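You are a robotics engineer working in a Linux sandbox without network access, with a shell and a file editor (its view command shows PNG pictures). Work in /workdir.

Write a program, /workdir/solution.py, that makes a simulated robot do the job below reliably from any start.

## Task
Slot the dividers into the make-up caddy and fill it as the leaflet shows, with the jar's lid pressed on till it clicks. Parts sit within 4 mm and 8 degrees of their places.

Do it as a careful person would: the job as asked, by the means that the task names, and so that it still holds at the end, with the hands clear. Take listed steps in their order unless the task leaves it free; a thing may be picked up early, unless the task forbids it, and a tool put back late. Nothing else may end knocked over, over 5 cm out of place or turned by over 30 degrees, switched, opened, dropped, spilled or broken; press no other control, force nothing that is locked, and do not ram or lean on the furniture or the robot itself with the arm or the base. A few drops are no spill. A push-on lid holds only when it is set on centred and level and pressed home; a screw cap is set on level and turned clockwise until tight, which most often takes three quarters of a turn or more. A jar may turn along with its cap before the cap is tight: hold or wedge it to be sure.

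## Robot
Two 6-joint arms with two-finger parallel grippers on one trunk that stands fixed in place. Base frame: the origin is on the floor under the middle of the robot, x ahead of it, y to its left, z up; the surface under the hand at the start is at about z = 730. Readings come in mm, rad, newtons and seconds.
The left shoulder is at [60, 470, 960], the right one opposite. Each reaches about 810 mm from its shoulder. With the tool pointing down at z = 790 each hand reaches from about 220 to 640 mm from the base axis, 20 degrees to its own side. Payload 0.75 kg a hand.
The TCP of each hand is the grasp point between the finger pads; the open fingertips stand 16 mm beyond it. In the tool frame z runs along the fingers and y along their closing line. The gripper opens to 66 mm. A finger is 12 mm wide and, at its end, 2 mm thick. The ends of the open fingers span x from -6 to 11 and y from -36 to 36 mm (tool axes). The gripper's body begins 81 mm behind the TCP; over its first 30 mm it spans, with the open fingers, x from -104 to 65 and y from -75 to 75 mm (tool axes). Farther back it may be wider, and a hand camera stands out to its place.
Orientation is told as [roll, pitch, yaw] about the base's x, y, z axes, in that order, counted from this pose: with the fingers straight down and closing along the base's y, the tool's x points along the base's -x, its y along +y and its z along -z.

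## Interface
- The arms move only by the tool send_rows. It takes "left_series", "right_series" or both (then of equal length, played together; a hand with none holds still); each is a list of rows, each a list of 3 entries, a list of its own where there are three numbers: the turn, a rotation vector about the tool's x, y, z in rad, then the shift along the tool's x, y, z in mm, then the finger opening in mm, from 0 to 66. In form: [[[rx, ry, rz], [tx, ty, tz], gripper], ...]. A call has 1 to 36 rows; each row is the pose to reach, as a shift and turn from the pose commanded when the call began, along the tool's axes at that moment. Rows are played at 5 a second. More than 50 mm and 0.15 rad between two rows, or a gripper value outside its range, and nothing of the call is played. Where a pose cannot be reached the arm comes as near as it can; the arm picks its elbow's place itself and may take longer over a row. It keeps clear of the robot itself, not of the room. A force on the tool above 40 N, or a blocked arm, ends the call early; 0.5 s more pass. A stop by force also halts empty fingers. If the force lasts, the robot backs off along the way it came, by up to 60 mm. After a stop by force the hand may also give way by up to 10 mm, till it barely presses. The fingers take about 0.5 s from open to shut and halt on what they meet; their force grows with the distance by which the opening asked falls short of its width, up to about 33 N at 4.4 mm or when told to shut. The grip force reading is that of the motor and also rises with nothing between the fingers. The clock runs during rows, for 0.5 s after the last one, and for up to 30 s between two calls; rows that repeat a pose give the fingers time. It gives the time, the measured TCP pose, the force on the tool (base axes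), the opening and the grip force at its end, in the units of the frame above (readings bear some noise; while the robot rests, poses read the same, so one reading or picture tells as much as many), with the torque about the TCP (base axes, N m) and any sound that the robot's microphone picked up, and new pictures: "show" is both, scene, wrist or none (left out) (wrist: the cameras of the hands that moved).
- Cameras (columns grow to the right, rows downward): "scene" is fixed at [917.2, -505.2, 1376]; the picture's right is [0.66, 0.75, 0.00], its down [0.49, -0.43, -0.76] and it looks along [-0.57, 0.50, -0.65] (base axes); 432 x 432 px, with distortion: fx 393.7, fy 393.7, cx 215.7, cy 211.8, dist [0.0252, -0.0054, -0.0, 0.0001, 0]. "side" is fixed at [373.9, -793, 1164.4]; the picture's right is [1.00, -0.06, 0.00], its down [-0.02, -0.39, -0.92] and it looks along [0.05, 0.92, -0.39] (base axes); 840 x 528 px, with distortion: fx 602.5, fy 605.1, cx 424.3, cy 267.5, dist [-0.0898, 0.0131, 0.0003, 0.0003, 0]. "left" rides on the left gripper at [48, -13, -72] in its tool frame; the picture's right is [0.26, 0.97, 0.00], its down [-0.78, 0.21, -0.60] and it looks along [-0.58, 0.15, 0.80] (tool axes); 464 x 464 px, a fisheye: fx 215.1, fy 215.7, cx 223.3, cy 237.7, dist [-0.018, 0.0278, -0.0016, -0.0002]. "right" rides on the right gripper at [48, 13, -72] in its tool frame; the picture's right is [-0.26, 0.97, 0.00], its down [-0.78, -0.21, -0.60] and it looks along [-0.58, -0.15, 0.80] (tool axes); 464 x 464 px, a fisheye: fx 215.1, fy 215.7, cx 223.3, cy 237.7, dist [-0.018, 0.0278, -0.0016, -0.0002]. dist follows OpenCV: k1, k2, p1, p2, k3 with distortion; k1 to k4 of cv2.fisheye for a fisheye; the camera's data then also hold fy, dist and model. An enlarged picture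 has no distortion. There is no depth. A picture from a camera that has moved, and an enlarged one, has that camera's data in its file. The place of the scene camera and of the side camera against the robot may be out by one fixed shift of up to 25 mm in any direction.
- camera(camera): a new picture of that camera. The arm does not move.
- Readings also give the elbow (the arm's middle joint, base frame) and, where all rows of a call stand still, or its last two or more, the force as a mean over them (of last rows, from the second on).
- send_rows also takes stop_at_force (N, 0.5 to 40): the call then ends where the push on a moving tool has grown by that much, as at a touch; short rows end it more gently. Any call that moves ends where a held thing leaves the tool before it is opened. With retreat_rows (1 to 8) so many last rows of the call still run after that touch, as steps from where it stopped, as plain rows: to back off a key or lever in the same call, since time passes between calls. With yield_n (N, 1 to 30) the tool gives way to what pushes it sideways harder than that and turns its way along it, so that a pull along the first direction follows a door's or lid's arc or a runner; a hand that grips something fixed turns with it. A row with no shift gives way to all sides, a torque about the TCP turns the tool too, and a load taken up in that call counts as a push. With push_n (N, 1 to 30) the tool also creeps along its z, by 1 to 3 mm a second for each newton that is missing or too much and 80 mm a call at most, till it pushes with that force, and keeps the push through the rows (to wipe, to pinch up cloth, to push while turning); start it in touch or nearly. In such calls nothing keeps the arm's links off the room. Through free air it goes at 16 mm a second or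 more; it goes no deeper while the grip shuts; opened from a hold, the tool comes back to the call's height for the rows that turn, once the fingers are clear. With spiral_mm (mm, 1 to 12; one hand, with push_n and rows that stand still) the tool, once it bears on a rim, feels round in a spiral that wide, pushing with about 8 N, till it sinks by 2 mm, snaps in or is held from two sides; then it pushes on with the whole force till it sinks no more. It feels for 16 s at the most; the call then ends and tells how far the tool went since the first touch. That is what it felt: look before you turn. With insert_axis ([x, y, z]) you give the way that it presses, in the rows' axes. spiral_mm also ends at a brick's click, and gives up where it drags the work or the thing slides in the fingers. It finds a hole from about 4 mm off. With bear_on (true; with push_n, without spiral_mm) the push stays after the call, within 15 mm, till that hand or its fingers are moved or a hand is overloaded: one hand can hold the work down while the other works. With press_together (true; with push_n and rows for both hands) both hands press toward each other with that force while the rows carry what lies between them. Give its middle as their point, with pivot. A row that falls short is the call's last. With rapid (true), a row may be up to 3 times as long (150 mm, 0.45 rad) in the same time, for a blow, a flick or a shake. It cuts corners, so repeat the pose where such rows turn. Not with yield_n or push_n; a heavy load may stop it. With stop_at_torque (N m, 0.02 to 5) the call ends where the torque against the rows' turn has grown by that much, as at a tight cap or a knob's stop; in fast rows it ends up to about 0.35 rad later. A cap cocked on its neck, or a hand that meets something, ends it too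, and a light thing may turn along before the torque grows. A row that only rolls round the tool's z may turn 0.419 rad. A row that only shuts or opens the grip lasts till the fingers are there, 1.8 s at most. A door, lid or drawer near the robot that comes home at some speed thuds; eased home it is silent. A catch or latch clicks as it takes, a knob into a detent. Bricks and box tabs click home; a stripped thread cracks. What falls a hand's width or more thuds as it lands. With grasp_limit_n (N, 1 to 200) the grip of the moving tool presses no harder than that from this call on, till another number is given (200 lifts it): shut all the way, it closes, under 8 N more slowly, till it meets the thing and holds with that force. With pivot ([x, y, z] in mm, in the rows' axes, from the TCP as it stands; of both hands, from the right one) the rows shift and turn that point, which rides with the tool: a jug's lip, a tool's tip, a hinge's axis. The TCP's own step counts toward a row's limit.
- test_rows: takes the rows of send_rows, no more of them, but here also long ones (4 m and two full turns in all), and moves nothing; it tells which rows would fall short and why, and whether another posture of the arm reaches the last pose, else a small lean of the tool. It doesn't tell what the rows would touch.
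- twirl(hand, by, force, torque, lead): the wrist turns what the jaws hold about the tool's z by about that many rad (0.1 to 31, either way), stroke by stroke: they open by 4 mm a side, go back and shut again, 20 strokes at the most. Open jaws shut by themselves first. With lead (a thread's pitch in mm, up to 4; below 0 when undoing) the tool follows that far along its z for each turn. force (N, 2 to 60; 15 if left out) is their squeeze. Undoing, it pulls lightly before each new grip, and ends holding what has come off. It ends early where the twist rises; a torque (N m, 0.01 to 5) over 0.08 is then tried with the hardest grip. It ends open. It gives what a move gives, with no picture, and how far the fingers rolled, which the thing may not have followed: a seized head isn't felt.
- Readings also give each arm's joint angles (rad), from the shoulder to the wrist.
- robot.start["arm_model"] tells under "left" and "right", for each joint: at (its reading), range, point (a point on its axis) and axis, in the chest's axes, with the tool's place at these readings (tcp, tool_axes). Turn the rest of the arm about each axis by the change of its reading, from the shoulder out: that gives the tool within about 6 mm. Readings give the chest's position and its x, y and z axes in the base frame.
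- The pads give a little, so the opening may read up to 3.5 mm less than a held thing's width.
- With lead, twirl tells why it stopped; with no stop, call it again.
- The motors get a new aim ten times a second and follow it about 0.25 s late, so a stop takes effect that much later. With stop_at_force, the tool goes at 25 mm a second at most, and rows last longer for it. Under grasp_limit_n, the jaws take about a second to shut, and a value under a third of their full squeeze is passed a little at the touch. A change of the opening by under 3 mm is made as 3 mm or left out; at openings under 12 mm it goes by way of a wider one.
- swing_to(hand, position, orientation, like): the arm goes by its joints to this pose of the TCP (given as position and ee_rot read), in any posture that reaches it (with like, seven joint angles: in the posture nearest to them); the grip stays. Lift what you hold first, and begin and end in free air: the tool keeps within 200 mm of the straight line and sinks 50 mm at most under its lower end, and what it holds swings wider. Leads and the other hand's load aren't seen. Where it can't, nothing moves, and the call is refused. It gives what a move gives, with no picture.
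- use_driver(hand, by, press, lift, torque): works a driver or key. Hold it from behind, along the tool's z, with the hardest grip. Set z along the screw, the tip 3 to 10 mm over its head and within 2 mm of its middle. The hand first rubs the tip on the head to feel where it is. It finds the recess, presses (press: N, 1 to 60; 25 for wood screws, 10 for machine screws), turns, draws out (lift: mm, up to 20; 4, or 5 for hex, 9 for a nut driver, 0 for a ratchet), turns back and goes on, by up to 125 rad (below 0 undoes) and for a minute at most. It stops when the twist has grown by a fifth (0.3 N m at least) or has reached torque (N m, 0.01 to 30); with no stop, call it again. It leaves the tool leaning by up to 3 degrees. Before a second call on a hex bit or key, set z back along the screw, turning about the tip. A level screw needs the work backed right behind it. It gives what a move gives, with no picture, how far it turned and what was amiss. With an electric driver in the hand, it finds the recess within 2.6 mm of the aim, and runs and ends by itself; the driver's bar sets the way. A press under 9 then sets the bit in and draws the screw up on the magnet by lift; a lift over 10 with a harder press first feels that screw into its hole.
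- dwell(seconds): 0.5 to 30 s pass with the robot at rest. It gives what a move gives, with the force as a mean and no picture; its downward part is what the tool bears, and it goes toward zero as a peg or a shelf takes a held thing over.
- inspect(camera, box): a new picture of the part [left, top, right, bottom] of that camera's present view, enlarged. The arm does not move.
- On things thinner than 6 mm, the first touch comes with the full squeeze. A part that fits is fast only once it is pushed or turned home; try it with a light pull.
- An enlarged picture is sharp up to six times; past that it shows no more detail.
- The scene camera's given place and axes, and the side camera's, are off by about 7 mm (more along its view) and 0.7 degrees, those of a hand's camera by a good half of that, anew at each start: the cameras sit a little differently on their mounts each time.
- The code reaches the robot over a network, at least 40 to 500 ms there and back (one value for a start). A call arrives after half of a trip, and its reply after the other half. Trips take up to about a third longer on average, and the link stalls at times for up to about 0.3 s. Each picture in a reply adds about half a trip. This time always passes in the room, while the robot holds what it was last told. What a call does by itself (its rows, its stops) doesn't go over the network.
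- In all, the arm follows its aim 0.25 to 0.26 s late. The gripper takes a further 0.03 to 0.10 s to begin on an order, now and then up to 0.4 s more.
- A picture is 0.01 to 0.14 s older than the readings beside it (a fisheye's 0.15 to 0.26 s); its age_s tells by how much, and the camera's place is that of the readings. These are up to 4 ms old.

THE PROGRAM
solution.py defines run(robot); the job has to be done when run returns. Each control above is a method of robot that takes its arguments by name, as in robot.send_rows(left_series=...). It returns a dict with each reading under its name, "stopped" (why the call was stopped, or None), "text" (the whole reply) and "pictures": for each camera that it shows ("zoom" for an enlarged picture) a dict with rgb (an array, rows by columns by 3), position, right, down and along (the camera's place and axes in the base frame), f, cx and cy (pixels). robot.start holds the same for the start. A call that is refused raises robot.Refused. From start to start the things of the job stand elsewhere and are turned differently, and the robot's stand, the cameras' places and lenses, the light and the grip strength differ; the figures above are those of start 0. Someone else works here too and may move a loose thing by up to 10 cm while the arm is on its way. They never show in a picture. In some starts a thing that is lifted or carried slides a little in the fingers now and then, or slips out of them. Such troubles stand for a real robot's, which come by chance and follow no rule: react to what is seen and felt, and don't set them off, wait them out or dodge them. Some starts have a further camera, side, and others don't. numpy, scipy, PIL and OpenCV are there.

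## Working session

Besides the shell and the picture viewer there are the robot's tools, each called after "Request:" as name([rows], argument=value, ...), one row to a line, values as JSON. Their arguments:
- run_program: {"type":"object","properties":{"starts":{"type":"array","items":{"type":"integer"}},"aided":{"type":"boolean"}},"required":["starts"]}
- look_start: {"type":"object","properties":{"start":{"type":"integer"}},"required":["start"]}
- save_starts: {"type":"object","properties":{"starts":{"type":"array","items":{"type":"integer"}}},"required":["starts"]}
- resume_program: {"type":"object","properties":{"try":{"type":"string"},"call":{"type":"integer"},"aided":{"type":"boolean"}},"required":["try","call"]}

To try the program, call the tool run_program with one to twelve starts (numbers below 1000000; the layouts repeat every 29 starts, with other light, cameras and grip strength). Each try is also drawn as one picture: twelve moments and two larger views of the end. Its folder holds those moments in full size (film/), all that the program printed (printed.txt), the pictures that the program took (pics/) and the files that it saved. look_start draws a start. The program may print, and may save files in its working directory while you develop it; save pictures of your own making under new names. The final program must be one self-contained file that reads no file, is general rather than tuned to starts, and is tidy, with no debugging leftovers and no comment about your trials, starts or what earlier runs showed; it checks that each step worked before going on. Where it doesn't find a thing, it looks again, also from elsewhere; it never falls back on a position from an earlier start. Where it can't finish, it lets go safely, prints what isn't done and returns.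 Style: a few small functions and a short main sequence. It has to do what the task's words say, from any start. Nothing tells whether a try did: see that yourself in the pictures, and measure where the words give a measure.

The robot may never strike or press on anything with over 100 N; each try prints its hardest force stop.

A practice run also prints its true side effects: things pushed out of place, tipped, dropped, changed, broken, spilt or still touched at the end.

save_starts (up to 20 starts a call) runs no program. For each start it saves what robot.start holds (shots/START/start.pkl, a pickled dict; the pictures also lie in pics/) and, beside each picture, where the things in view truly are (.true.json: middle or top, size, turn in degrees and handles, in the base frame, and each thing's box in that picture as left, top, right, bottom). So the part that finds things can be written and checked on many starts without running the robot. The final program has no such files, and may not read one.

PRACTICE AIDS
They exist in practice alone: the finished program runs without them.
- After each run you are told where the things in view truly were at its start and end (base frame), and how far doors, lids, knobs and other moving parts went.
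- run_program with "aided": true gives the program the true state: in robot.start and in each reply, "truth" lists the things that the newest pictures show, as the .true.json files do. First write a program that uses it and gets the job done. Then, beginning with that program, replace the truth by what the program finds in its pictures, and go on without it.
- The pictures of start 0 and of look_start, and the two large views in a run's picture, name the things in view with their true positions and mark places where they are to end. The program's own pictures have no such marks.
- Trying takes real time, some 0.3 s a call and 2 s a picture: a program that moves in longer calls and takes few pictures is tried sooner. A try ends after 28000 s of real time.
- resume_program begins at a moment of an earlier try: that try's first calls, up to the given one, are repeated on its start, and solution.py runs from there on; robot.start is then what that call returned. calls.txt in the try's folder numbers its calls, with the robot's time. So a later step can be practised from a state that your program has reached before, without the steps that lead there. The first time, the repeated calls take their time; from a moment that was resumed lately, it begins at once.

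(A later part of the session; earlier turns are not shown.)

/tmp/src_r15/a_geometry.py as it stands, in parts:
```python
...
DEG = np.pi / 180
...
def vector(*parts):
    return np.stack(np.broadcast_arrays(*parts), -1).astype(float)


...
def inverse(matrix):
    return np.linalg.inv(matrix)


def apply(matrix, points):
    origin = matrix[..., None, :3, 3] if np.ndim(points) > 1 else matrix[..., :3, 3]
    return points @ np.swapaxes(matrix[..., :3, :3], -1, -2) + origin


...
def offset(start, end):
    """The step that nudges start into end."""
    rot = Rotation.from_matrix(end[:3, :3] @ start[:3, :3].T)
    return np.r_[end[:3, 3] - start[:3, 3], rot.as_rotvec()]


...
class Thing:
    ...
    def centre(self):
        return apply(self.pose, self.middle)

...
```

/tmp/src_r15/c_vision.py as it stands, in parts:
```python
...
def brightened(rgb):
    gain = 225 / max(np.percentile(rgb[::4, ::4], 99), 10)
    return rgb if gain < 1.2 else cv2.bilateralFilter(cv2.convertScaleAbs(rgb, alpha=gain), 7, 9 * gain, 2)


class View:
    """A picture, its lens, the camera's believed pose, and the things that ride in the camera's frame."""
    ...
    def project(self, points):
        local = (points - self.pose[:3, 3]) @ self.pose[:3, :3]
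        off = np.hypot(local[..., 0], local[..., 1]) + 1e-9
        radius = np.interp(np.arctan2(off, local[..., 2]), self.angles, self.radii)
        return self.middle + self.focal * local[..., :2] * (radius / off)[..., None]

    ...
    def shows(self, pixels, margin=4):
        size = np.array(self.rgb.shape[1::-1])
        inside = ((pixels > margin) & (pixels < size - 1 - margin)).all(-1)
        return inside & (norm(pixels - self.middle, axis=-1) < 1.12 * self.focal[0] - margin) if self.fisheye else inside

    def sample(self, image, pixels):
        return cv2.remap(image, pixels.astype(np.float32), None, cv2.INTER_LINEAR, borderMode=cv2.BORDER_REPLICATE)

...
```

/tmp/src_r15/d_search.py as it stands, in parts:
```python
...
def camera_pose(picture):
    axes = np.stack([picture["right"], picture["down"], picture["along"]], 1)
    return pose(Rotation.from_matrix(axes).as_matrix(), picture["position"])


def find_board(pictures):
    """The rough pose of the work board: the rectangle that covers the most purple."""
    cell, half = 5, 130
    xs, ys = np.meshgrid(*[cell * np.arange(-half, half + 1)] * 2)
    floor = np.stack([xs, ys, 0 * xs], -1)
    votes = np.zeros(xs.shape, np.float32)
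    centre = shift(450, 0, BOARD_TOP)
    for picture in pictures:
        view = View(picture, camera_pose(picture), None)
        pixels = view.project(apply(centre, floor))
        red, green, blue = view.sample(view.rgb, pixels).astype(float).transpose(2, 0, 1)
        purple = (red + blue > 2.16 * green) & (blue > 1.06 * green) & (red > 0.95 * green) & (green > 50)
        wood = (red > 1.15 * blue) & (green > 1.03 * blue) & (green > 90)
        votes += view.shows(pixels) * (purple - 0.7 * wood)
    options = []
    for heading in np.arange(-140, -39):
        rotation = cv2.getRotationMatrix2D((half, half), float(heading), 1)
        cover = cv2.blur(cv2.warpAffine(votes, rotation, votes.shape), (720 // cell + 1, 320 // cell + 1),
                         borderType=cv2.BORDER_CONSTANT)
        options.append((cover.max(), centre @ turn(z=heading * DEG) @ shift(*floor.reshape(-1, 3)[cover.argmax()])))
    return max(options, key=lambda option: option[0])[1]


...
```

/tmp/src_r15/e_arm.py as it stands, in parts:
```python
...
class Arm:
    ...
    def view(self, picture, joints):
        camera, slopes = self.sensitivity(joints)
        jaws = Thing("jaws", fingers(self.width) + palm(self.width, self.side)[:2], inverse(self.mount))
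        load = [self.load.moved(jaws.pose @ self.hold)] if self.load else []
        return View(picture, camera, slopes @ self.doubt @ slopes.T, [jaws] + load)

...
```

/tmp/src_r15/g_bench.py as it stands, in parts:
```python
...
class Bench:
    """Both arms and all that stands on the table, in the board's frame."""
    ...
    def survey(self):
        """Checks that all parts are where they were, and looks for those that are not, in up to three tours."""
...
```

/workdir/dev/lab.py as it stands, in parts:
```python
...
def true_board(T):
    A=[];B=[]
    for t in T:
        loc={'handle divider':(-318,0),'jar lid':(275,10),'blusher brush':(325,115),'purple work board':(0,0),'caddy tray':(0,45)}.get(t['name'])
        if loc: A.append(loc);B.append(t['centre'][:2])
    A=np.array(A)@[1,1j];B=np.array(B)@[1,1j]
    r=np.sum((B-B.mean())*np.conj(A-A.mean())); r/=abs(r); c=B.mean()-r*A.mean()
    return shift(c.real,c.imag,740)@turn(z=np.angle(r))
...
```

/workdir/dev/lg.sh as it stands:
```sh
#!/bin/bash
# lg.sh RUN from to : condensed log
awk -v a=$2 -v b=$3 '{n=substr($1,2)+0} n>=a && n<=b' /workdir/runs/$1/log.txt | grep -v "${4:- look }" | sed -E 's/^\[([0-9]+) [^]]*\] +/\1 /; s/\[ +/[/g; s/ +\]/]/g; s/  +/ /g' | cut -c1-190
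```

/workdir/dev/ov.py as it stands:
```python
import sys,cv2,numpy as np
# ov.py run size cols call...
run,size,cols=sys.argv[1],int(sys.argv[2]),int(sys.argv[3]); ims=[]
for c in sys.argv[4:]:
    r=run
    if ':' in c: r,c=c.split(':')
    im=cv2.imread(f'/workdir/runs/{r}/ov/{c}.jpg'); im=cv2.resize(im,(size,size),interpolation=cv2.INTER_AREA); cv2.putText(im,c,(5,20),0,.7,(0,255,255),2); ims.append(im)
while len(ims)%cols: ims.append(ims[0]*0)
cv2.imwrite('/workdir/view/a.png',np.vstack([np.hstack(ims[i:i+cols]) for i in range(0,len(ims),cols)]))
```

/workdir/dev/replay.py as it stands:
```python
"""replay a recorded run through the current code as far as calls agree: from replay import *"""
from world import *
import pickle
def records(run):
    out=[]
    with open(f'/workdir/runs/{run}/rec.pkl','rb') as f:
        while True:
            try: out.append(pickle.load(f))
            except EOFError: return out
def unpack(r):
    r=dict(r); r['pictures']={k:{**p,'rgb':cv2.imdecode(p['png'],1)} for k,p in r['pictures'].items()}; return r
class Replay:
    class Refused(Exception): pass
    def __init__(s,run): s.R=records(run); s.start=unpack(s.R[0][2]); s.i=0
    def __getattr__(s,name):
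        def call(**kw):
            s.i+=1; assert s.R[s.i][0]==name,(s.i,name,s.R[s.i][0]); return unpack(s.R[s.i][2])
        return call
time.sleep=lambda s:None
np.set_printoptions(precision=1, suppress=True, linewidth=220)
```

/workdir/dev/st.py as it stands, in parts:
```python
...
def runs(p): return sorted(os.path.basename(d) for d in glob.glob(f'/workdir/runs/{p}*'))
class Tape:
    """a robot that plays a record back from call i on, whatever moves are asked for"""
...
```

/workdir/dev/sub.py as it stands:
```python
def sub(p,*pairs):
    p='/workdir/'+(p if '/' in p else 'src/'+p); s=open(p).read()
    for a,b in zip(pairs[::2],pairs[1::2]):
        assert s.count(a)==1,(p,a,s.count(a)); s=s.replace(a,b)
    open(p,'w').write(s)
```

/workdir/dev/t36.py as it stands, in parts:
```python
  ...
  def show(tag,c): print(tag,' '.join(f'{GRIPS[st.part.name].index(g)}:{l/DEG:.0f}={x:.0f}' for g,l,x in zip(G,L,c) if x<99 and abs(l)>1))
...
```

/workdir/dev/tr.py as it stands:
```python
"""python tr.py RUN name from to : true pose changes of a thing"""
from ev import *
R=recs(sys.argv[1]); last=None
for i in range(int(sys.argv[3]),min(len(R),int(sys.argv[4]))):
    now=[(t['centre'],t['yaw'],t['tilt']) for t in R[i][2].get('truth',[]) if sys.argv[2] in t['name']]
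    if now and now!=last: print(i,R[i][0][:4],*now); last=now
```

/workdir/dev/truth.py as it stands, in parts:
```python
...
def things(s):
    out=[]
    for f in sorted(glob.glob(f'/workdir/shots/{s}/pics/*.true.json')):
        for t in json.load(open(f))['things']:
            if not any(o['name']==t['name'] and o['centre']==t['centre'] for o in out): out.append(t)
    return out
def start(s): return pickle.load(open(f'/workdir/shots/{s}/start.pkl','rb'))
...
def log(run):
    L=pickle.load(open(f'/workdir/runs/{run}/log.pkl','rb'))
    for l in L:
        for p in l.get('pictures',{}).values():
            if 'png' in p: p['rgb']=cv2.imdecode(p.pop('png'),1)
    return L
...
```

```bash
cd /workdir/dev; ./lg.sh 015_start103 0 20 zzz | cut -c1-150 | head -24; cat > t39.py <<'E'
from st import *
np.set_printoptions(precision=0,suppress=True)
ims=[]
for r in runs('015')+runs('013'):
    R=records(r)[:26]; B=true_board(R[0][2]['truth']); P=list(unpack(R[0][2])['pictures'].values()); Q=[list(unpack(x[2])['pictures'].values())[0] for x in R if x[0]=='camera'][:8]
    o=offset(B,find_board(P)); p=offset(B,find_board(P+Q)); print(r,len(P),o[:2],round(o[5]/DEG),p[:2],round(p[5]/DEG))
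    if r[-3:] in('103','108'): ims+=[cv2.resize(x['rgb'],(330,330)) for x in (P+Q+Q)[:12]]
truth.show(ims,6,'a')
E
python t39.py
```

```text
1 r 11r at [364.4 -86.7 291.7] off [0.9 1.7 1.7][0.1 0.3 0.] F [5.5 1.2 3.6] w 66.0
2 l 11r at [-283.3 -59.3 271.] off [0.5 -0.2 1.][-0.1 -0.2 -0.] F [-10. 6.3 -4.6] w 66.0
4 l 9r at [-342.6 -0.1 200.3] off [0.4 1.9 0.9][0.6 -0.2 0.] F [4.2 -3. 1.4] w 66.0
6 l 12r at [-206.2 -45.2 183.5] off [-1.1 0.4 0.1][0. 0.1 -0.1] F [-8.3 8.5 -2.9] w 66.0
8 l 10r at [-138.2 -103.3 219.4] off [0.6 -2.1 -5.5][-0.9 0.4 -0.] F [-3.5 5.7 -4.2] w 66.0
10 l 23r at [-506.2 -320.2 291.8] off [-0.3 1.2 1.8][0.6 -0.6 -0.1] F [5.5 -1.2 2.1] w 66.0
11 r 7r at [313.6 -34. 264.3] off [0.1 -0.9 -5.7][-0.7 -0. -0.2] F [-7.4 -2.4 -3.] w 66.0
13 r 11r at [334. 129.4 244.3] off [-1.7 -3.3 4.3][0.4 0. 0.1] F [-9.9 0.3 -4.1] w 66.0
15 r 13r at [124.9 102.8 241.8] off [1.6 3. 1.8][0.1 -0.1 0.1] F [-12.4 -5.8 -4.8] w 66.0
17 r 11r at [81.3 -71.6 234.4] off [-3.1 -0. -5.6][-0.3 -0.7 0.] F [6.5 4.4 -0.8] w 66.0
19 r 16r at [365. -87.9 291.1] off [1.5 0.5 1.1][0.3 0.7 -0.1] F [4.1 0.8 1.] w 66.0
19 look l 0.12/290 [0. 0. 0.][0. 0. 0.] board 0.15/143 tray 0.08/115 socke 0.15/19
19 look r 0.11/334 [0. 0. 0.][0. 0. 0.] board 0.14/142 tray 0.05/145 socke 0.00/20 blush 0.32/27
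19 look l 0.23/89 [0. 0. 0.][0. 0. 0.] board 0.21/70 tray 0.30/19
19 look l 0.00/0 [0. 0. 0.][0. 0. 0.] 
19 look l 0.16/37 [0. 0. 0.][0. 0. 0.] board 0.12/33
19 look l 0.12/163 [0. 0. 0.][0. 0. 0.] board 0.07/70 tray 0.15/93
19 look r 0.10/230 [0. 0. 0.][0. 0. 0.] board 0.14/114 tray 0.07/116
19 look r 0.20/113 [0. 0. 0.][0. 0. 0.] board 0.24/78 tray 0.15/19
19 look r 0.12/194 [0. 0. 0.][0. 0. 0.] board 0.11/86 tray 0.12/40 socke 0.24/28 blush 0.05/40
19 look r 0.10/377 [0. 0. 0.][0. 0. 0.] board 0.11/142 tray 0.08/235
19 look l 0.15/230 [0. 0. 0.][0. 0. 0.] board 0.12/41 tray 0.15/189
19 look r 0.19/341 [0. 0. 0.][0. 0. 0.] board 0.08/126 tray 0.17/161 socke 0.25/19
19 look l 0.11/171 [0. 0. 0.][0. 0. 0.] board 0.09/78 tray 0.13/93
015_start100 4 [-7.  1.] 0 [  0. -19.] -1
015_start101 4 [-8.  0.] 2 [-3.  0.] 2
015_start102 4 [2. 9.] 0 [14. 11.] -1
015_start103 4 [ -4. -17.] 0 [-237.  -84.] 65
015_start105 4 [  6. -20.] -4 [ 3. -2.] -2
015_start106 4 [ 0. 12.] 0 [ 3. -2.] -2
015_start108 4 [-649.  439.] -41 [-560. -639.] 19
015_start110 4 [-1. -7.] 0 [-6. -7.] 0
015_start111 4 [ -1. -16.] 0 [ -6. -11.] 0
015_start96 4 [-9.  4.] -1 [-9.  4.] -1
015_start97 4 [-1.  9.] 0 [-1. -1.] 0
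015_start99 4 [ 7. -1.] -1 [-1. -6.] -3
013_start0 4 [ 1. -5.] 2 [ 1. -5.] 2
013_start1 4 [ 0. -3.] -2 [ -1. -12.] -3
013_start11 4 [ 8. -9.] -2 [ 5. -5.] -1
013_start17 4 [-7.  5.] 0 [-7.  5.] 0
013_start2 4 [ 3. -1.] -1 [-3.  3.] -1
013_start20 4 [7. 5.] -1 [-2.  6.] -2
013_start22 4 [-9.  9.] 0 [-4.  9.] -1
013_start3 4 [-19. -14.] 0 [-16.   1.] 0
013_start4 4 [11. -2.] -1 [2. 3.] -3
013_start5 4 [-15.  -3.] -1 [-10.   1.] -1
013_start6 4 [-8.  4.] 0 [-8.  4.] 0
013_start7 4 [6. 6.] 0 [-0.  1.] 0
```

View /workdir/view/a.png

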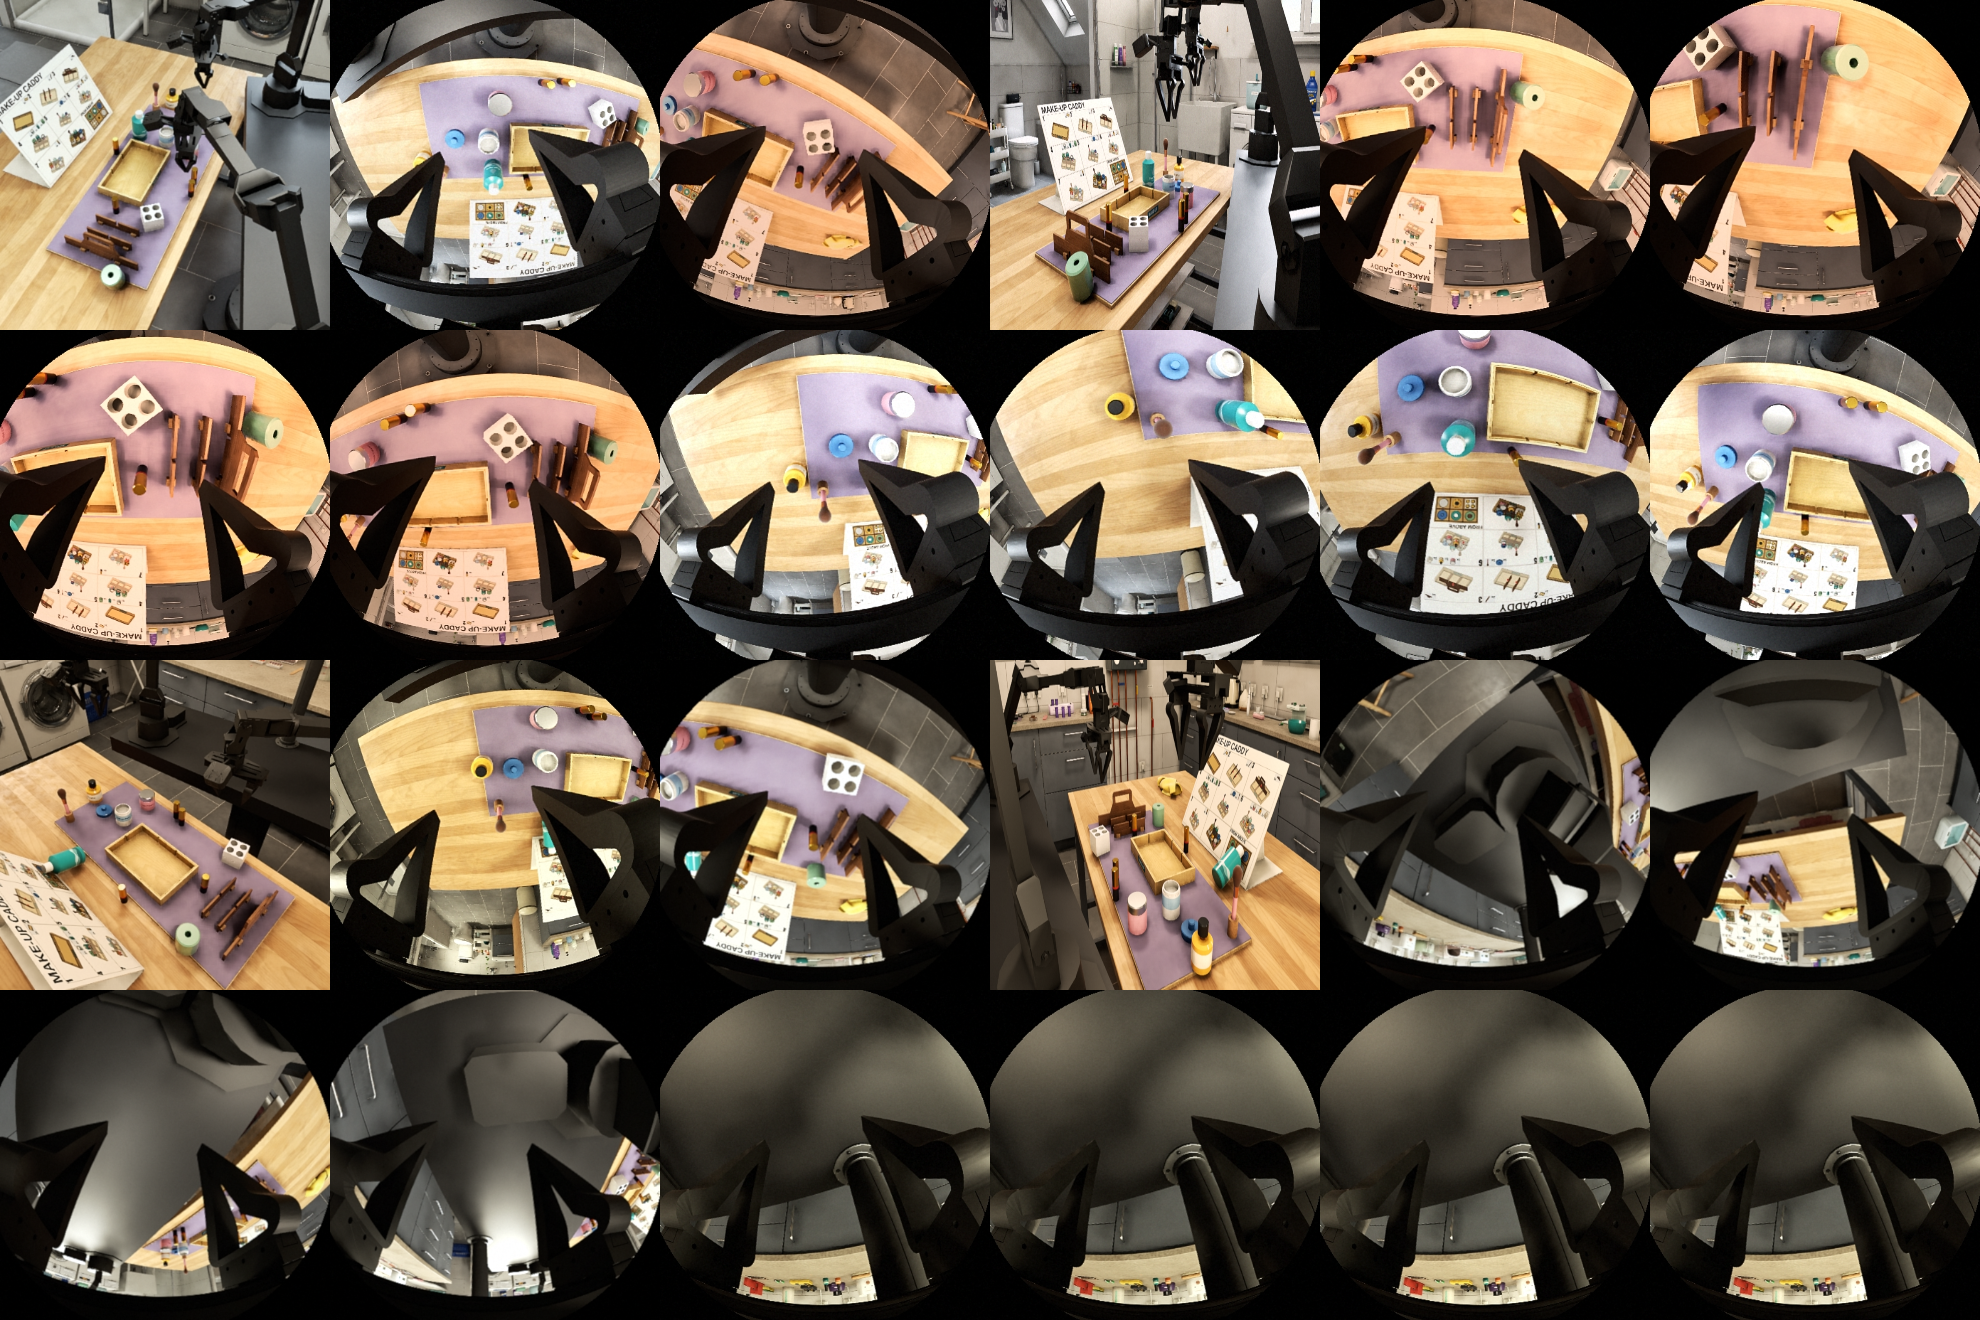

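Request:
save_starts(starts=[103,108,200,201,202,203,204,205,206,207,208,209,210,211,212,213,214,215,216,217])

```text
shots/103: start.pkl, pics/000_scene.true.json, pics/000_right.true.json, pics/000_left.true.json, pics/000_side.true.json
shots/108: start.pkl, pics/000_scene.true.json, pics/000_right.true.json, pics/000_left.true.json, pics/000_side.true.json
shots/200: start.pkl, pics/000_scene.true.json, pics/000_right.true.json, pics/000_left.true.json, pics/000_side.true.json
shots/201: start.pkl, pics/000_scene.true.json, pics/000_right.true.json, pics/000_left.true.json, pics/000_side.true.json
shots/202: start.pkl, pics/000_scene.true.json, pics/000_right.true.json, pics/000_left.true.json, pics/000_side.true.json
shots/203: start.pkl, pics/000_scene.true.json, pics/000_right.true.json, pics/000_left.true.json, pics/000_side.true.json
shots/204: start.pkl, pics/000_scene.true.json, pics/000_right.true.json, pics/000_left.true.json, pics/000_side.true.json
shots/205: start.pkl, pics/000_scene.true.json, pics/000_right.true.json, pics/000_left.true.json, pics/000_side.true.json
shots/206: start.pkl, pics/000_scene.true.json, pics/000_right.true.json, pics/000_left.true.json, pics/000_side.true.json
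shots/207: start.pkl, pics/000_scene.true.json, pics/000_right.true.json, pics/000_left.true.json, pics/000_side.true.json
shots/208: start.pkl, pics/000_scene.true.json, pics/000_right.true.json, pics/000_left.true.json, pics/000_side.true.json
shots/209: start.pkl, pics/000_scene.true.json, pics/000_right.true.json, pics/000_left.true.json, pics/000_side.true.json
shots/210: start.pkl, pics/000_scene.true.json, pics/000_right.true.json, pics/000_left.true.json, pics/000_side.true.json
shots/211: start.pkl, pics/000_scene.true.json, pics/000_right.true.json, pics/000_left.true.json, pics/000_side.true.json
shots/212: start.pkl, pics/000_scene.true.json, pics/000_right.true.json, pics/000_left.true.json, pics/000_side.true.json
shots/213: start.pkl, pics/000_scene.true.json, pics/000_right.true.json, pics/000_left.true.json, pics/000_side.true.json
shots/214: start.pkl, pics/000_scene.true.json, pics/000_right.true.json, pics/000_left.true.json, pics/000_side.true.json
shots/215: start.pkl, pics/000_scene.true.json, pics/000_right.true.json, pics/000_left.true.json, pics/000_side.true.json
shots/216: start.pkl, pics/000_scene.true.json, pics/000_right.true.json, pics/000_left.true.json, pics/000_side.true.json
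shots/217: start.pkl, pics/000_scene.true.json, pics/000_right.true.json, pics/000_left.true.json, pics/000_side.true.json
```

Request:
save_starts(starts=[218,219,220,221,222,223,224,225,226,227,228,229,230,231,232,233,234,235,236,237])

```text
shots/218: start.pkl, pics/000_scene.true.json, pics/000_right.true.json, pics/000_left.true.json, pics/000_side.true.json
shots/219: start.pkl, pics/000_scene.true.json, pics/000_right.true.json, pics/000_left.true.json, pics/000_side.true.json
shots/220: start.pkl, pics/000_scene.true.json, pics/000_right.true.json, pics/000_left.true.json, pics/000_side.true.json
shots/221: start.pkl, pics/000_scene.true.json, pics/000_right.true.json, pics/000_left.true.json, pics/000_side.true.json
shots/222: start.pkl, pics/000_scene.true.json, pics/000_right.true.json, pics/000_left.true.json, pics/000_side.true.json
shots/223: start.pkl, pics/000_scene.true.json, pics/000_right.true.json, pics/000_left.true.json, pics/000_side.true.json
shots/224: start.pkl, pics/000_scene.true.json, pics/000_right.true.json, pics/000_left.true.json, pics/000_side.true.json
shots/225: start.pkl, pics/000_scene.true.json, pics/000_right.true.json, pics/000_left.true.json, pics/000_side.true.json
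shots/226: start.pkl, pics/000_scene.true.json, pics/000_right.true.json, pics/000_left.true.json, pics/000_side.true.json
shots/227: start.pkl, pics/000_scene.true.json, pics/000_right.true.json, pics/000_left.true.json, pics/000_side.true.json
shots/228: start.pkl, pics/000_scene.true.json, pics/000_right.true.json, pics/000_left.true.json, pics/000_side.true.json
shots/229: start.pkl, pics/000_scene.true.json, pics/000_right.true.json, pics/000_left.true.json, pics/000_side.true.json
shots/230: start.pkl, pics/000_scene.true.json, pics/000_right.true.json, pics/000_left.true.json, pics/000_side.true.json
shots/231: start.pkl, pics/000_scene.true.json, pics/000_right.true.json, pics/000_left.true.json, pics/000_side.true.json
shots/232: start.pkl, pics/000_scene.true.json, pics/000_right.true.json, pics/000_left.true.json, pics/000_side.true.json
shots/233: start.pkl, pics/000_scene.true.json, pics/000_right.true.json, pics/000_left.true.json, pics/000_side.true.json
shots/234: start.pkl, pics/000_scene.true.json, pics/000_right.true.json, pics/000_left.true.json, pics/000_side.true.json
shots/235: start.pkl, pics/000_scene.true.json, pics/000_right.true.json, pics/000_left.true.json, pics/000_side.true.json
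shots/236: start.pkl, pics/000_scene.true.json, pics/000_right.true.json, pics/000_left.true.json, pics/000_side.true.json
shots/237: start.pkl, pics/000_scene.true.json, pics/000_right.true.json, pics/000_left.true.json, pics/000_side.true.json
```

```bash
cd /workdir/dev; cat truth.py; cat > t40.py <<'E'
from lab import *
import pickle
np.set_printoptions(precision=2,suppress=True,linewidth=200)
S=sorted(int(d) for d in os.listdir('/workdir/shots')); D=[]
mat=vector(*np.meshgrid(np.arange(-330,331,10),np.arange(-130,131,10)),0); tab=vector(*np.meshgrid(np.r_[-500:-400:10,400:501:10],np.arange(-130,231,10)),-10)
for s in S:
    st=truth.start(s); B=true_board(truth.things(s))
    for k,p in st['pictures'].items():
        v=View(p,inverse(B)@camera_pose(p),None); c=[]
        for g in (mat,tab):
            px=v.project(g); ok=v.shows(px)&((abs(g[...,0])>140)|(g[...,1]<-50)); x=v.sample(p['rgb'],px)[ok].astype(float); x=x[x.sum(1)>.5*np.percentile(x.sum(1),80)] if len(x)>30 else np.full((1,3),np.nan)
            c.append([np.median(np.log((x[:,0]+1)/(x[:,2]+1))),np.median(np.log((x[:,0]+1)*(x[:,2]+1)/(x[:,1]+1)**2)),np.median(x[:,1])])
        D.append((s,k,*c[0],*c[1]))
A=np.array([d[2:] for d in D]); print('warm, magenta, G for mat | table')
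for q in (0,1,5,25,50,75,95,99,100): print(q,np.nanpercentile(A,q,axis=0))
for j in (0,1,2):
  o=np.argsort(np.nan_to_num(A[:,j],nan=np.nanmedian(A[:,j])))
  for i in [*o[:4],*o[-4:]]: print(j,D[i][:2],A[i])
E
python t40.py
```

```text
import json,pickle,glob,numpy as np
def things(s):
    out=[]
    for f in sorted(glob.glob(f'/workdir/shots/{s}/pics/*.true.json')):
        for t in json.load(open(f))['things']:
            if not any(o['name']==t['name'] and o['centre']==t['centre'] for o in out): out.append(t)
    return out
def start(s): return pickle.load(open(f'/workdir/shots/{s}/start.pkl','rb'))
import cv2
def log(run):
    L=pickle.load(open(f'/workdir/runs/{run}/log.pkl','rb'))
    for l in L:
        for p in l.get('pictures',{}).values():
            if 'png' in p: p['rgb']=cv2.imdecode(p.pop('png'),1)
    return L
def show(ims,cols,out='a',scale=1):
    h=max(i.shape[0] for i in ims); w=max(i.shape[1] for i in ims)
    S=np.zeros((-(-len(ims)//cols)*h,cols*w,3),np.uint8)
    for k,i in enumerate(ims): S[(k//cols)*h:(k//cols)*h+i.shape[0],(k%cols)*w:(k%cols)*w+i.shape[1]]=i
    if scale!=1: S=cv2.resize(S,None,fx=scale,fy=scale,interpolation=cv2.INTER_CUBIC if scale>1 else cv2.INTER_AREA)
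    cv2.imwrite(f'/workdir/view/{out}.png',S[...,::-1])
np.set_printoptions(precision=2,suppress=True,linewidth=200)
warm, magenta, G for mat | table
0 [-0.31 -0.1  17.    0.05 -0.29 24.  ]
1 [ -0.19   0.12 112.9    0.19  -0.24 147.97]
5 [ -0.15   0.17 121.     0.27  -0.21 161.97]
25 [ -0.08   0.22 139.     0.37  -0.16 185.  ]
50 [ -0.04   0.25 151.     0.44  -0.14 197.  ]
75 [ -0.     0.28 165.     0.51  -0.11 209.  ]
95 [  0.07   0.33 188.05   0.63  -0.07 234.02]
99 [  0.17   0.36 202.07   0.69  -0.04 245.02]
100 [  0.38   0.43 217.     0.72  -0.03 254.  ]
0 (38, 'right') [ -0.31   0.25 147.     0.32  -0.17 174.  ]
0 (220, 'scene') [ -0.25   0.31 113.     0.38  -0.12 171.  ]
0 (16, 'scene') [ -0.23   0.33 132.     0.36  -0.09 182.  ]
0 (30, 'side') [ -0.21   0.33 119.     0.35  -0.05 154.5 ]
0 (108, 'scene') [  0.17   0.27 126.     0.68  -0.2  178.  ]
0 (108, 'side') [  0.18   0.25 136.     0.72  -0.22 182.  ]
0 (103, 'left') [  0.31   0.23 153.     0.69  -0.08 187.  ]
0 (33, 'right') [  0.38  -0.1  199.     0.41  -0.12 204.  ]
1 (33, 'right') [  0.38  -0.1  199.     0.41  -0.12 204.  ]
1 (220, 'side') [ -0.02   0.02 139.     0.36  -0.09 206.5 ]
1 (214, 'side') [ -0.05   0.1  209.     0.08  -0.06 254.  ]
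1 (12, 'side') [  0.03   0.1  157.     0.42  -0.13 188.  ]
1 (38, 'scene') [ -0.19   0.37 120.     0.49  -0.07 158.  ]
1 (44, 'scene') [  0.     0.37 121.     0.55  -0.11 182.  ]
1 (220, 'right') [ -0.19   0.38 114.     0.45  -0.1  194.  ]
1 (1, 'left') [-0.05  0.43 17.    0.72 -0.22 24.  ]
2 (1, 'left') [-0.05  0.43 17.    0.72 -0.22 24.  ]
2 (24, 'right') [ -0.02   0.28  98.     0.6   -0.24 148.  ]
2 (41, 'scene') [ -0.15   0.32  99.     0.49  -0.12 139.  ]
2 (220, 'left') [ -0.12   0.34 103.     0.5   -0.1  145.  ]
2 (214, 'side') [ -0.05   0.1  209.     0.08  -0.06 254.  ]
2 (4, 'right') [ -0.05   0.16 214.     0.27  -0.21 248.  ]
2 (236, 'left') [ -0.14   0.12 215.     0.19  -0.1  243.  ]
2 (50, 'left') [  0.01   0.18 217.     0.21  -0.2  254.  ]
```

```bash
cd /workdir/dev; python - <<'E'
from sub import sub
sub('d_search.py','''        red, green, blue = view.sample(view.rgb, pixels).astype(float).transpose(2, 0, 1)
        purple = (red + blue > 2.16 * green) & (blue > 1.06 * green) & (red > 0.95 * green) & (green > 50)
        wood = (red > 1.15 * blue) & (green > 1.03 * blue) & (green > 90)
        votes += view.shows(pixels) * (purple - 0.7 * wood)
''','''        red, green, blue = view.sample(view.rgb, pixels).transpose(2, 0, 1) + 1.0
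        purple = (8 * np.log(red * blue / green ** 2) - 0.4).clip(-0.8, 1)
        votes += purple * (view.shows(pixels) & (green > 70))
''')
E
cat > t41.py <<'E'
from lab import *
np.set_printoptions(precision=0,suppress=True,linewidth=200)
S=sorted(int(d) for d in os.listdir('/workdir/shots')); D=[]
for s in S:
    st=truth.start(s); B=true_board(truth.things(s)); o=[offset(B,find_board([p for k,p in st['pictures'].items() if k!=x])) for x in ('','side')]
    D.append((s,*[f(x) for x in o for f in (lambda o:norm(o[:2]),lambda o:abs(o[5]/DEG))],len(st['pictures'])))
D=np.array(D); print(np.percentile(D,(50,90,100),axis=0)); print(D[np.argsort(-D[:,3])[:6]]); print((D[:,-1]==3).sum())
E
python t41.py & python t39.py | awk '{printf "%s | ",$0} END{print ""}'; wait
```

```text
015_start100 4 [-7.  6.] 0 [ -3. -14.] 0 | 015_start101 4 [-8.  0.] 2 [-3.  0.] 2 | 015_start102 4 [-3.  9.] 0 [12. 10.] 0 | 015_start103 4 [ -4. -17.] 0 [ -0. -12.] 1 | 015_start105 4 [  7. -25.] -4 [ 3. -2.] -2 | 015_start106 4 [-4. 14.] 1 [ 3. -2.] -2 | 015_start108 4 [ 3. 12.] 0 [-0.  8.] 1 | 015_start110 4 [-1. -7.] 0 [ -5. -12.] 0 | 015_start111 4 [ -1. -16.] 0 [ -6. -11.] 0 | 015_start96 4 [-11.   0.] -1 [-9.  4.] -1 | 015_start97 4 [-1.  9.] 0 [-1. -1.] 0 | 015_start99 4 [ 5. -6.] -2 [-1. -6.] -3 | 013_start0 4 [ 1. -5.] 2 [  1. -10.] 2 | 013_start1 4 [ 0. -3.] -2 [-130.  -16.] 20 | 013_start11 4 [  9. -10.] -1 [ 4. -9.] -1 | 013_start17 4 [-7.  5.] 0 [-2.  5.] 0 | 013_start2 4 [ 3. -1.] -1 [-6.  3.] -2 | 013_start20 4 [6. 4.] 0 [-3.  5.] -1 | 013_start22 4 [-9.  9.] 0 [-9.  9.] 0 | 013_start3 4 [-14. -14.] 0 [-16.   1.] 0 | 013_start4 4 [11. -2.] -1 [-3.  3.] -3 | 013_start5 4 [-15.  -3.] -1 [-10.   1.] -1 | 013_start6 4 [-8. -1.] 0 [-8.  4.] 0 | 013_start7 4 [6. 6.] 0 [-0.  1.] 0 | 
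[[ 50.  11.   1.  11.   1.   4.]
 [227.  25.   2.  28.   3.   4.]
 [237. 192.  24. 190.  25.   4.]]
[[ 30. 192.   9. 190.  13.   4.]
 [233. 191.   8. 158.  22.   4.]
 [ 59.  21.   2. 158.  16.   4.]
 [220. 154.  24. 149.  25.   4.]
 [ 27. 168.   0. 126.  17.   4.]
 [ 18.  19.   1.  39.   1.   4.]]
0
```

```bash
cd /workdir/dev; cat > t42.py <<'E'
from st import *
ims=[]
def add(p):
    rgb=brightened(p['rgb']); r,g,b=rgb.transpose(2,0,1)+1.; v=(8*np.log(r*b/g**2)-.4).clip(-.8,1)*(g>70)
    ims.extend([cv2.resize(rgb,(240,240)),cv2.resize(np.repeat((128+127*v[...,None]).astype(np.uint8),3,2),(240,240))])
for s in (30,233,220,27):
    for k,p in truth.start(s)['pictures'].items():
        if k!='side': add(p)
R=records('013_start1')
for i in (3,5,7): add(unpack(R[i][2])['pictures']['left'])
truth.show(ims,6,'a')
E
python t42.py
```

```text
(no output)
```

View /workdir/view/a.png

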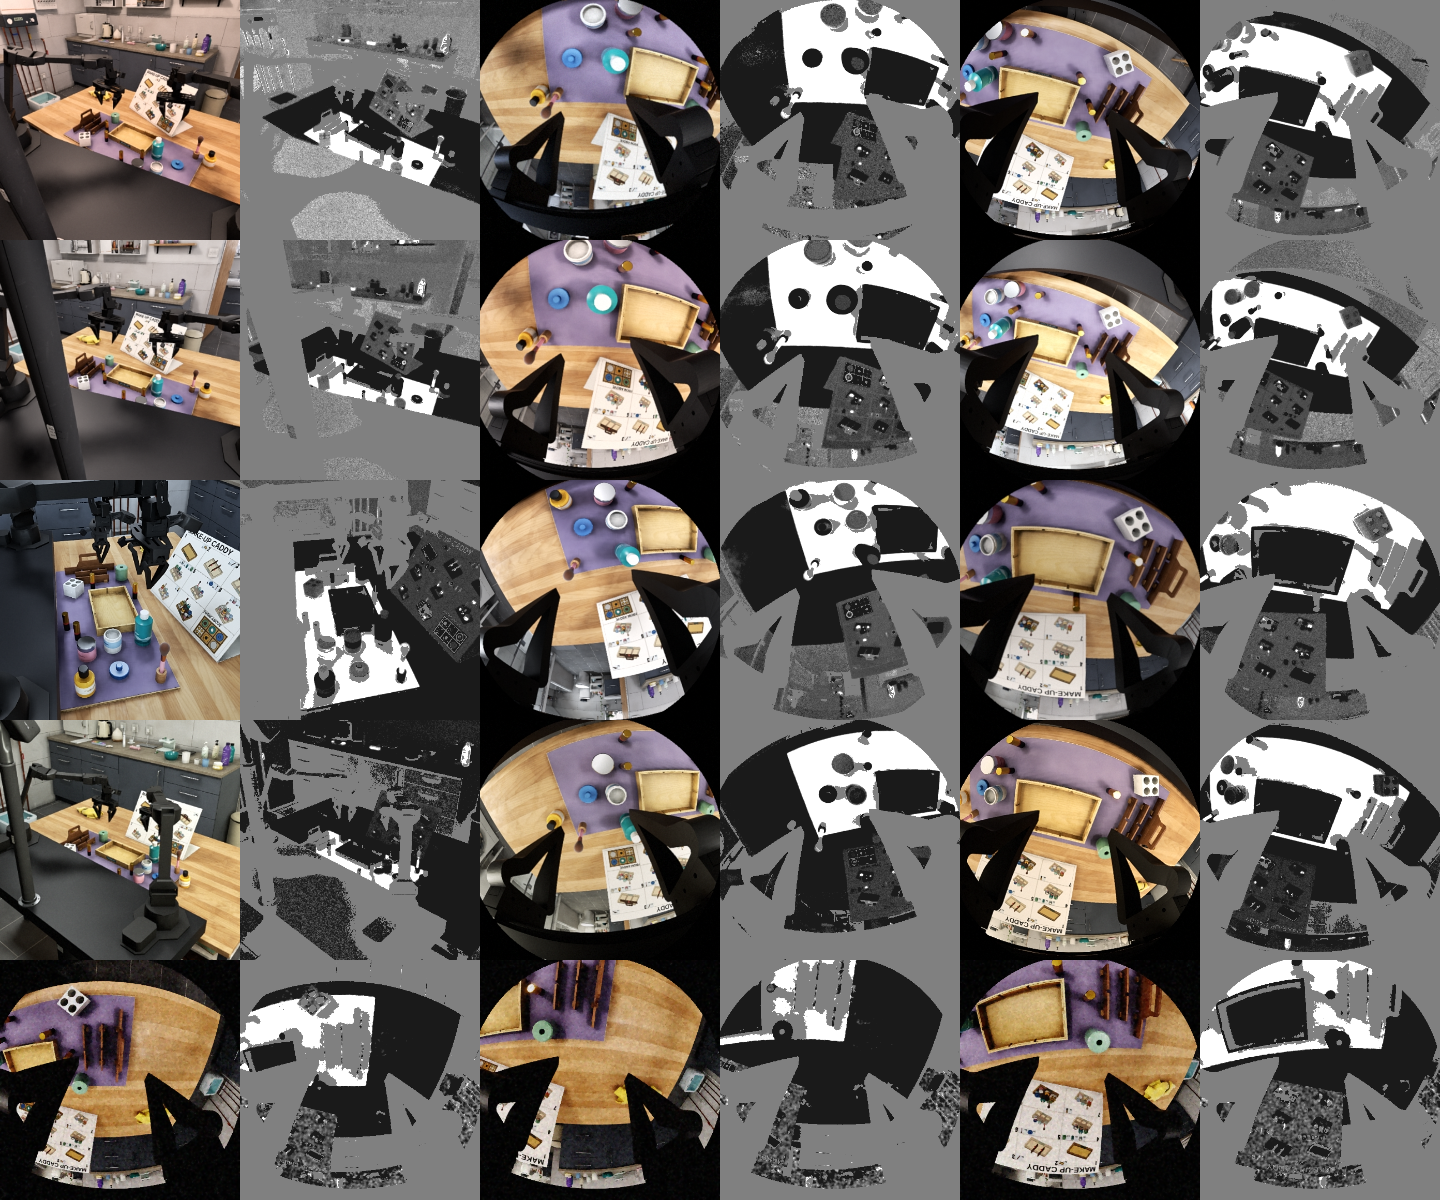

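```bash
cd /workdir/dev; python - <<'E'
from sub import sub
sub('d_search.py','"""The rough pose of the work board: the rectangle that covers the most purple."""','"""The rough pose of the work board: a purple rectangle with wood around it and a wooden tray on it."""',
'''    options = []
    for heading in np.arange(-140, -39):
        rotation = cv2.getRotationMatrix2D((half, half), float(heading), 1)
        cover = cv2.blur(cv2.warpAffine(votes, rotation, votes.shape), (720 // cell + 1, 320 // cell + 1),
                         borderType=cv2.BORDER_CONSTANT)
''','''    pattern = sum(weight * ((np.abs(xs) <= width) & (np.abs(ys - y) <= depth))
                  for weight, width, depth, y in ((-1, 400, 200, 0), (2, 360, 160, 0), (-1.5, 120, 76, 45)))
    options = []
    for heading in np.arange(-140, -39):
        rotation = cv2.getRotationMatrix2D((half, half), float(heading), 1)
        cover = cv2.filter2D(cv2.warpAffine(votes, rotation, votes.shape), -1, pattern, borderType=cv2.BORDER_CONSTANT)
''')
E
time python t41.py & python t39.py | awk '{printf "%s | ",$0} END{print ""}'; wait
```

```text
015_start100 4 [-2.  1.] 0 [  0. -19.] -1 | 015_start101 4 [-2. -5.] 1 [2. 0.] 2 | 015_start102 4 [7. 9.] 0 [19. 11.] -1 | 015_start103 4 [ -0. -12.] 1 [ -0. -12.] 1 | 015_start105 4 [ 11. -19.] -4 [ 9. -5.] -3 | 015_start106 4 [5. 9.] 1 [ 7. -5.] -2 | 015_start108 4 [3. 7.] 0 [3. 7.] 0 | 015_start110 4 [-1. -7.] 0 [-1. -7.] 0 | 015_start111 4 [  4. -16.] 0 [ -1. -11.] 0 | 015_start96 4 [-7. -3.] -1 [-9.  4.] -1 | 015_start97 4 [4. 4.] 0 [-1. -1.] 0 | 015_start99 4 [ 6. -6.] -1 [ -0. -11.] -2 | 013_start0 4 [ 7. -5.] 1 [  6. -10.] 2 | 013_start1 4 [ 5. -1.] -1 [  8. -15.] -2 | 013_start11 4 [10. -5.] -1 [10. -5.] -1 | 013_start17 4 [3. 5.] 0 [8. 5.] 0 | 013_start2 4 [ 3.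 -1.] -1 [-1.  4.] -2 | 013_start20 4 [7. 5.] -1 [2. 5.] -1 | 013_start22 4 [-4.  9.] -1 [1. 9.] -1 | 013_start3 4 [ -8. -12.] -1 [-10.   3.] -1 | 013_start4 4 [11. -2.] -1 [11.  3.] -1 | 013_start5 4 [-5. -4.] -1 [-5.  1.] -1 | 013_start6 4 [-3. -1.] 0 [-3.  4.] 0 | 013_start7 4 [6. 6.] 0 [1. 6.] 0 | 
[[ 50.   9.   1.   9.   1.   4.]
 [227.  16.   2.  21.   3.   4.]
 [237.  27.   5.  34.   6.   4.]]
[[232.  27.   2.  34.   1.   4.]
 [233.  12.   2.  31.   5.   4.]
 [ 47.   9.   1.  27.   4.   4.]
 [ 41.  16.   2.  26.   2.   4.]
 [212.  19.   0.  23.   0.   4.]
 [ 30.  14.   3.  22.   6.   4.]]
0
real	2m18.641s
user	2m6.406s
sys	0m10.306s
```

```bash
cd /workdir/dev; cat > t43.py <<'E'
"""first survey replayed: python t43.py RUN..."""
from st import *
class Done(Exception): pass
s0=search; f0=find; M={}
def s1(views,things,known): found=s0(views,things,known); raise Done(views,found)
def f1(e,t,k): r=f0(e,t,k); M[t]=r[1]; return r
lab.search=s1; lab.find=f1; r0=Bench.register; SH=[]
def reg(b,*a): v,m=r0(b,*a); SH.append(sum(x.share*(x.count+1) for x in m.values())/(1+sum(x.count for x in m.values()))); return v,m
Bench.register=reg
def first(r):
    T=Tape(r); b=Bench(T); tr=T.start['truth']+T.R[19][2]['truth']; Bi=inverse(true_board(T.start['truth']))
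    try: b.survey()
    except Done as d: views,found=d.args
    err=lambda p:min([norm(apply(Bi,np.array(t['centre']))-p.centre()) for t in tr if t['name']==p.name] or [0])
    print(r,'reg min %.2f'%min(SH[-10:]),' '.join(f"{p.name[:2]+p.name.split()[-1][:2]}{'' if p in found else '!!'}:{M[p]:.2f}/{err(p):.0f}" for p in b.lost),flush=True)
    return b,views,found
if __name__=='__main__':
  for r in sys.argv[1:]: first(r)
E
python t43.py 015_start{103,100,105} & python t43.py 015_start{99,102,97}; wait
```

```text
015_start99 reg min 0.83 lele:0.98/0 tobo:1.04/1 brst:1.01/3 jali:1.19/1 liho:1.11/1 coja:0.97/1 coja:0.94/1 cobo:0.86/1 goli:0.91/0 goli:0.94/3 goli:0.89/2 goli:0.88/1
015_start103 reg min 0.83 lele:0.96/0 tobo:1.02/1 brst:0.95/3 jali:1.17/1 liho:1.14/1 coja:0.92/1 coja:0.94/1 cobo:0.93/0 goli:0.93/1 goli:0.89/1 goli:0.86/0 goli:0.86/1
015_start102 reg min 0.70 lele:1.04/0 tobo:0.96/1 brst:0.93/3 jali:1.13/2 liho:1.06/1 coja:0.80/1 coja:0.94/2 cobo:1.00/1 goli:0.97/1 goli:0.92/1 goli:0.91/0 goli:0.88/0
015_start100 reg min 0.75 lele:0.96/0 tobo:1.02/1 brst:0.81/0 jali:1.17/1 liho:1.20/1 coja:1.00/0 coja:0.99/1 cobo!!:0.23/391 goli:0.81/3 goli:0.79/1 goli:0.70/0 goli!!:0.37/154
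015_start97 reg min 0.78 lele:0.94/0 tobo:1.07/0 brst:0.87/0 jali:1.18/1 liho:1.14/1 coja:0.95/1 coja:0.95/1 cobo:0.91/0 goli:0.87/0 goli:0.87/3 goli:0.85/1 goli:0.78/1
015_start105 reg min 0.81 lele:0.85/0 tobo:1.13/2 brst:0.91/1 jali:1.14/1 liho:1.05/2 coja:0.96/1 coja:1.08/1 cobo:1.09/1 goli:0.93/1 goli:0.94/3 goli:0.90/1 goli:0.87/1
```

```bash
cd /workdir/dev; ./lg.sh 015_start100 19 30 zzz | grep -v '^19 look' | cut -c1-170 | tail -12; ls ../runs/015_start100/ov | sort -n | head -8; ./lg.sh 015_start105 0 2000 zzz | grep -n -m1 -B14 'cannot be made' | cut -c1-170
```

```text
19 grasp gold lipstick cost 9.2 right Grip(x=0, z=16, width=20, opening=30) lean 132
20 r 27r at [56.3 177.4 79.8] off [-0.3 -2.7 -6.2][-0.3 -0.6 0.2] F [1.4 1.7 2.7] w 29.9
21 look r 0.83/225 [0.8 -1.3 -1.4][-0.1 -0.2 0.] gold 0.76/85[-0. 2.3 0.1]
22 r 9r at [57.4 184.2 88.1] off [0.9 2. 1.7][0.3 0.2 -0.2] F [-8.6 -7.4 2.] w 29.9
23 r 9r at [55.5 182.7 88.2] off [-0.9 0.5 1.8][0.1 0.4 0.2] F [-9.7 -7.4 3.5] w 29.9
24 r 11r at [51.9 182.1 8.4] off [-1.2 -0.2 1.9][0. -0.1 -0.1] F [-7.1 -6.1 6.3] w 30.2
25 look r 0.45/46 [0. 0. 0.][0. 0. 0.] tray 0.46/45
25 TROUBLE the gold lipstick is not where it was
26 r 3r at [51.1 182.5 8.5] off [-2. 0.2 2.][0.2 0.2 0.1] F [-4.5 -4. 4.5] w 30.2
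27 r 13r at [57.8 178.5 81.7] off [3.4 -3.9 -6.7][-1.1 -0.5 -0.2] F [2.4 2.5 -5.6] w 29.9
28 r 27r at [369.3 -124.3 292.8] off [-0.1 -1.1 2.8][0.1 0.5 -0.1] F [4.1 0.8 -0.7] w 29.9
29 l 14r at [-313.7 -47.6 273.7] off [-0.8 -2.7 3.7][0.4 -0.3 -0.1] F [-7.5 5.8 -4.7] w 66.1
21.jpg
25.jpg
48.jpg
52.jpg
75.jpg
79.jpg
102.jpg
107.jpg
603-449 l 7r at [-399.5 37. 72.1] off [1.4 -1.1 0.6][0.2 -0. -0.1] F [2.6 0.6 2.7] w 65.6
604-450 l 7r at [-400.4 37.2 72.6] off [0.5 -0.9 1.][-0.2 0. -0.1] F [0.7 2.2 4.] w 65.6
605-451 l 8r at [-401.4 41. 21.6] off [-0.6 2. 0.][0.2 0.2 -0.1] F [-5.4 -1.1 4.8] w 65.6
606-452 look l 0.74/209 [0.4 0.3 -0.7][0. -0.1 -0.1] 
607-453 l 8r at [-401.3 40.1 23.1] off [-0.7 0.5 -0.3][0.1 -0.2 0.3] F [-4.6 0.1 5.7] w 65.6
608-454 l 3r at [-401.1 41.1 22.9] off [-0.5 1.5 -0.5][-0. -0.1 0.1] F [-4.3 1.1 7.3] w 57.8
609-455 l 7r at [-399.1 37.6 50.7] off [2. -3.4 -2.3][-0.8 0.1 -0.4] F [4.4 1.9 -8.1] w 57.8
610-455 next goal cost 2.9 [-68.8 12.7 6.]
611-456 l 36r at [-121.2 37. 241.8] off [-52.6 32.8 59.1][-7.7 2.5 10.4] F [-4.1 7.8 -0.6] w 57.8
612-457 l 12r at [-69.4 3.7 177.1] off [-0.7 -0.5 -5.5][0.7 1.2 0.1] F [-0.4 -2.3 2.5] w 57.8
613-458 r 27r at [99.5 37.1 199.1] off [-0.9 4. -1.2][0.4 -0.2 -0.3] F [-3. -3.4 1.6] w 65.6
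614-459 look r 0.79/846 [0.8 0.6 -0.5][0. 0.2 0.2] handl 0.53/124 lid 0.86/110[1.4 0.1 -0.] pad 0.63/83[1.4 0.1 -0.]
615-460 look l 0.78/451 [-0.8 0.1 -0.5][-0.1 -0. -0.2] stand 0.58/117[-0.4 -3. -0.] gold 0.85/59[-1.7 -0.3 0.]
616-461 look r zoom 0.74/89 [-0.5 -1. -0.3][-0. -0. 0.2] 
617:461 TROUBLE the lipstick holder cannot be made out
```

```bash
cd /workdir/dev; python ov.py 015_start100 480 3 21 25 015_start105:{448,452,460,461} 2>&1 | tail -1; ./lg.sh 015_start105 440 450 zzz | grep -E 'grasp|look l 0' | tail -3 | cut -c1-170; python tr.py 015_start105 'lipstick holder' 440 470
```

```text
442 look l 0.69/902 [-0.1 -0. 0.5][0. 0. 0.1] handl 0.29/76 stand 0.35/147 gold 0.90/50[1.1 -0.8 -0.1]
443 grasp lipstick holder cost 5.6 left Grip(x=0, z=44, width=58, opening=66) lean 72
447 look l 0.80/330 [0.7 1.1 0.7][-0.1 0. -0.1] holde 0.68/62[1.6 0.5 -0.2] gold 0.80/24[2.5 -1.9 0.2]
440 send ([357.0, 405.0, 762.0], -84.0, 14)
454 send ([358.0, 405.0, 763.0], -85.0, 14)
455 send ([356.0, 402.0, 790.0], -85.0, 14)
456 send ([403.0, 156.0, 956.0], 135.0, 89)
457 send ([382.0, 99.0, 892.0], 22.0, 97)
458 send ([382.0, 99.0, 891.0], 21.0, 97)
465 send ([381.0, 99.0, 921.0], 21.0, 96)
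467 send ([274.0, 321.0, 995.0], 169.0, 24)
469 send ([431.0, 381.0, 966.0], 179.0, 24)
```

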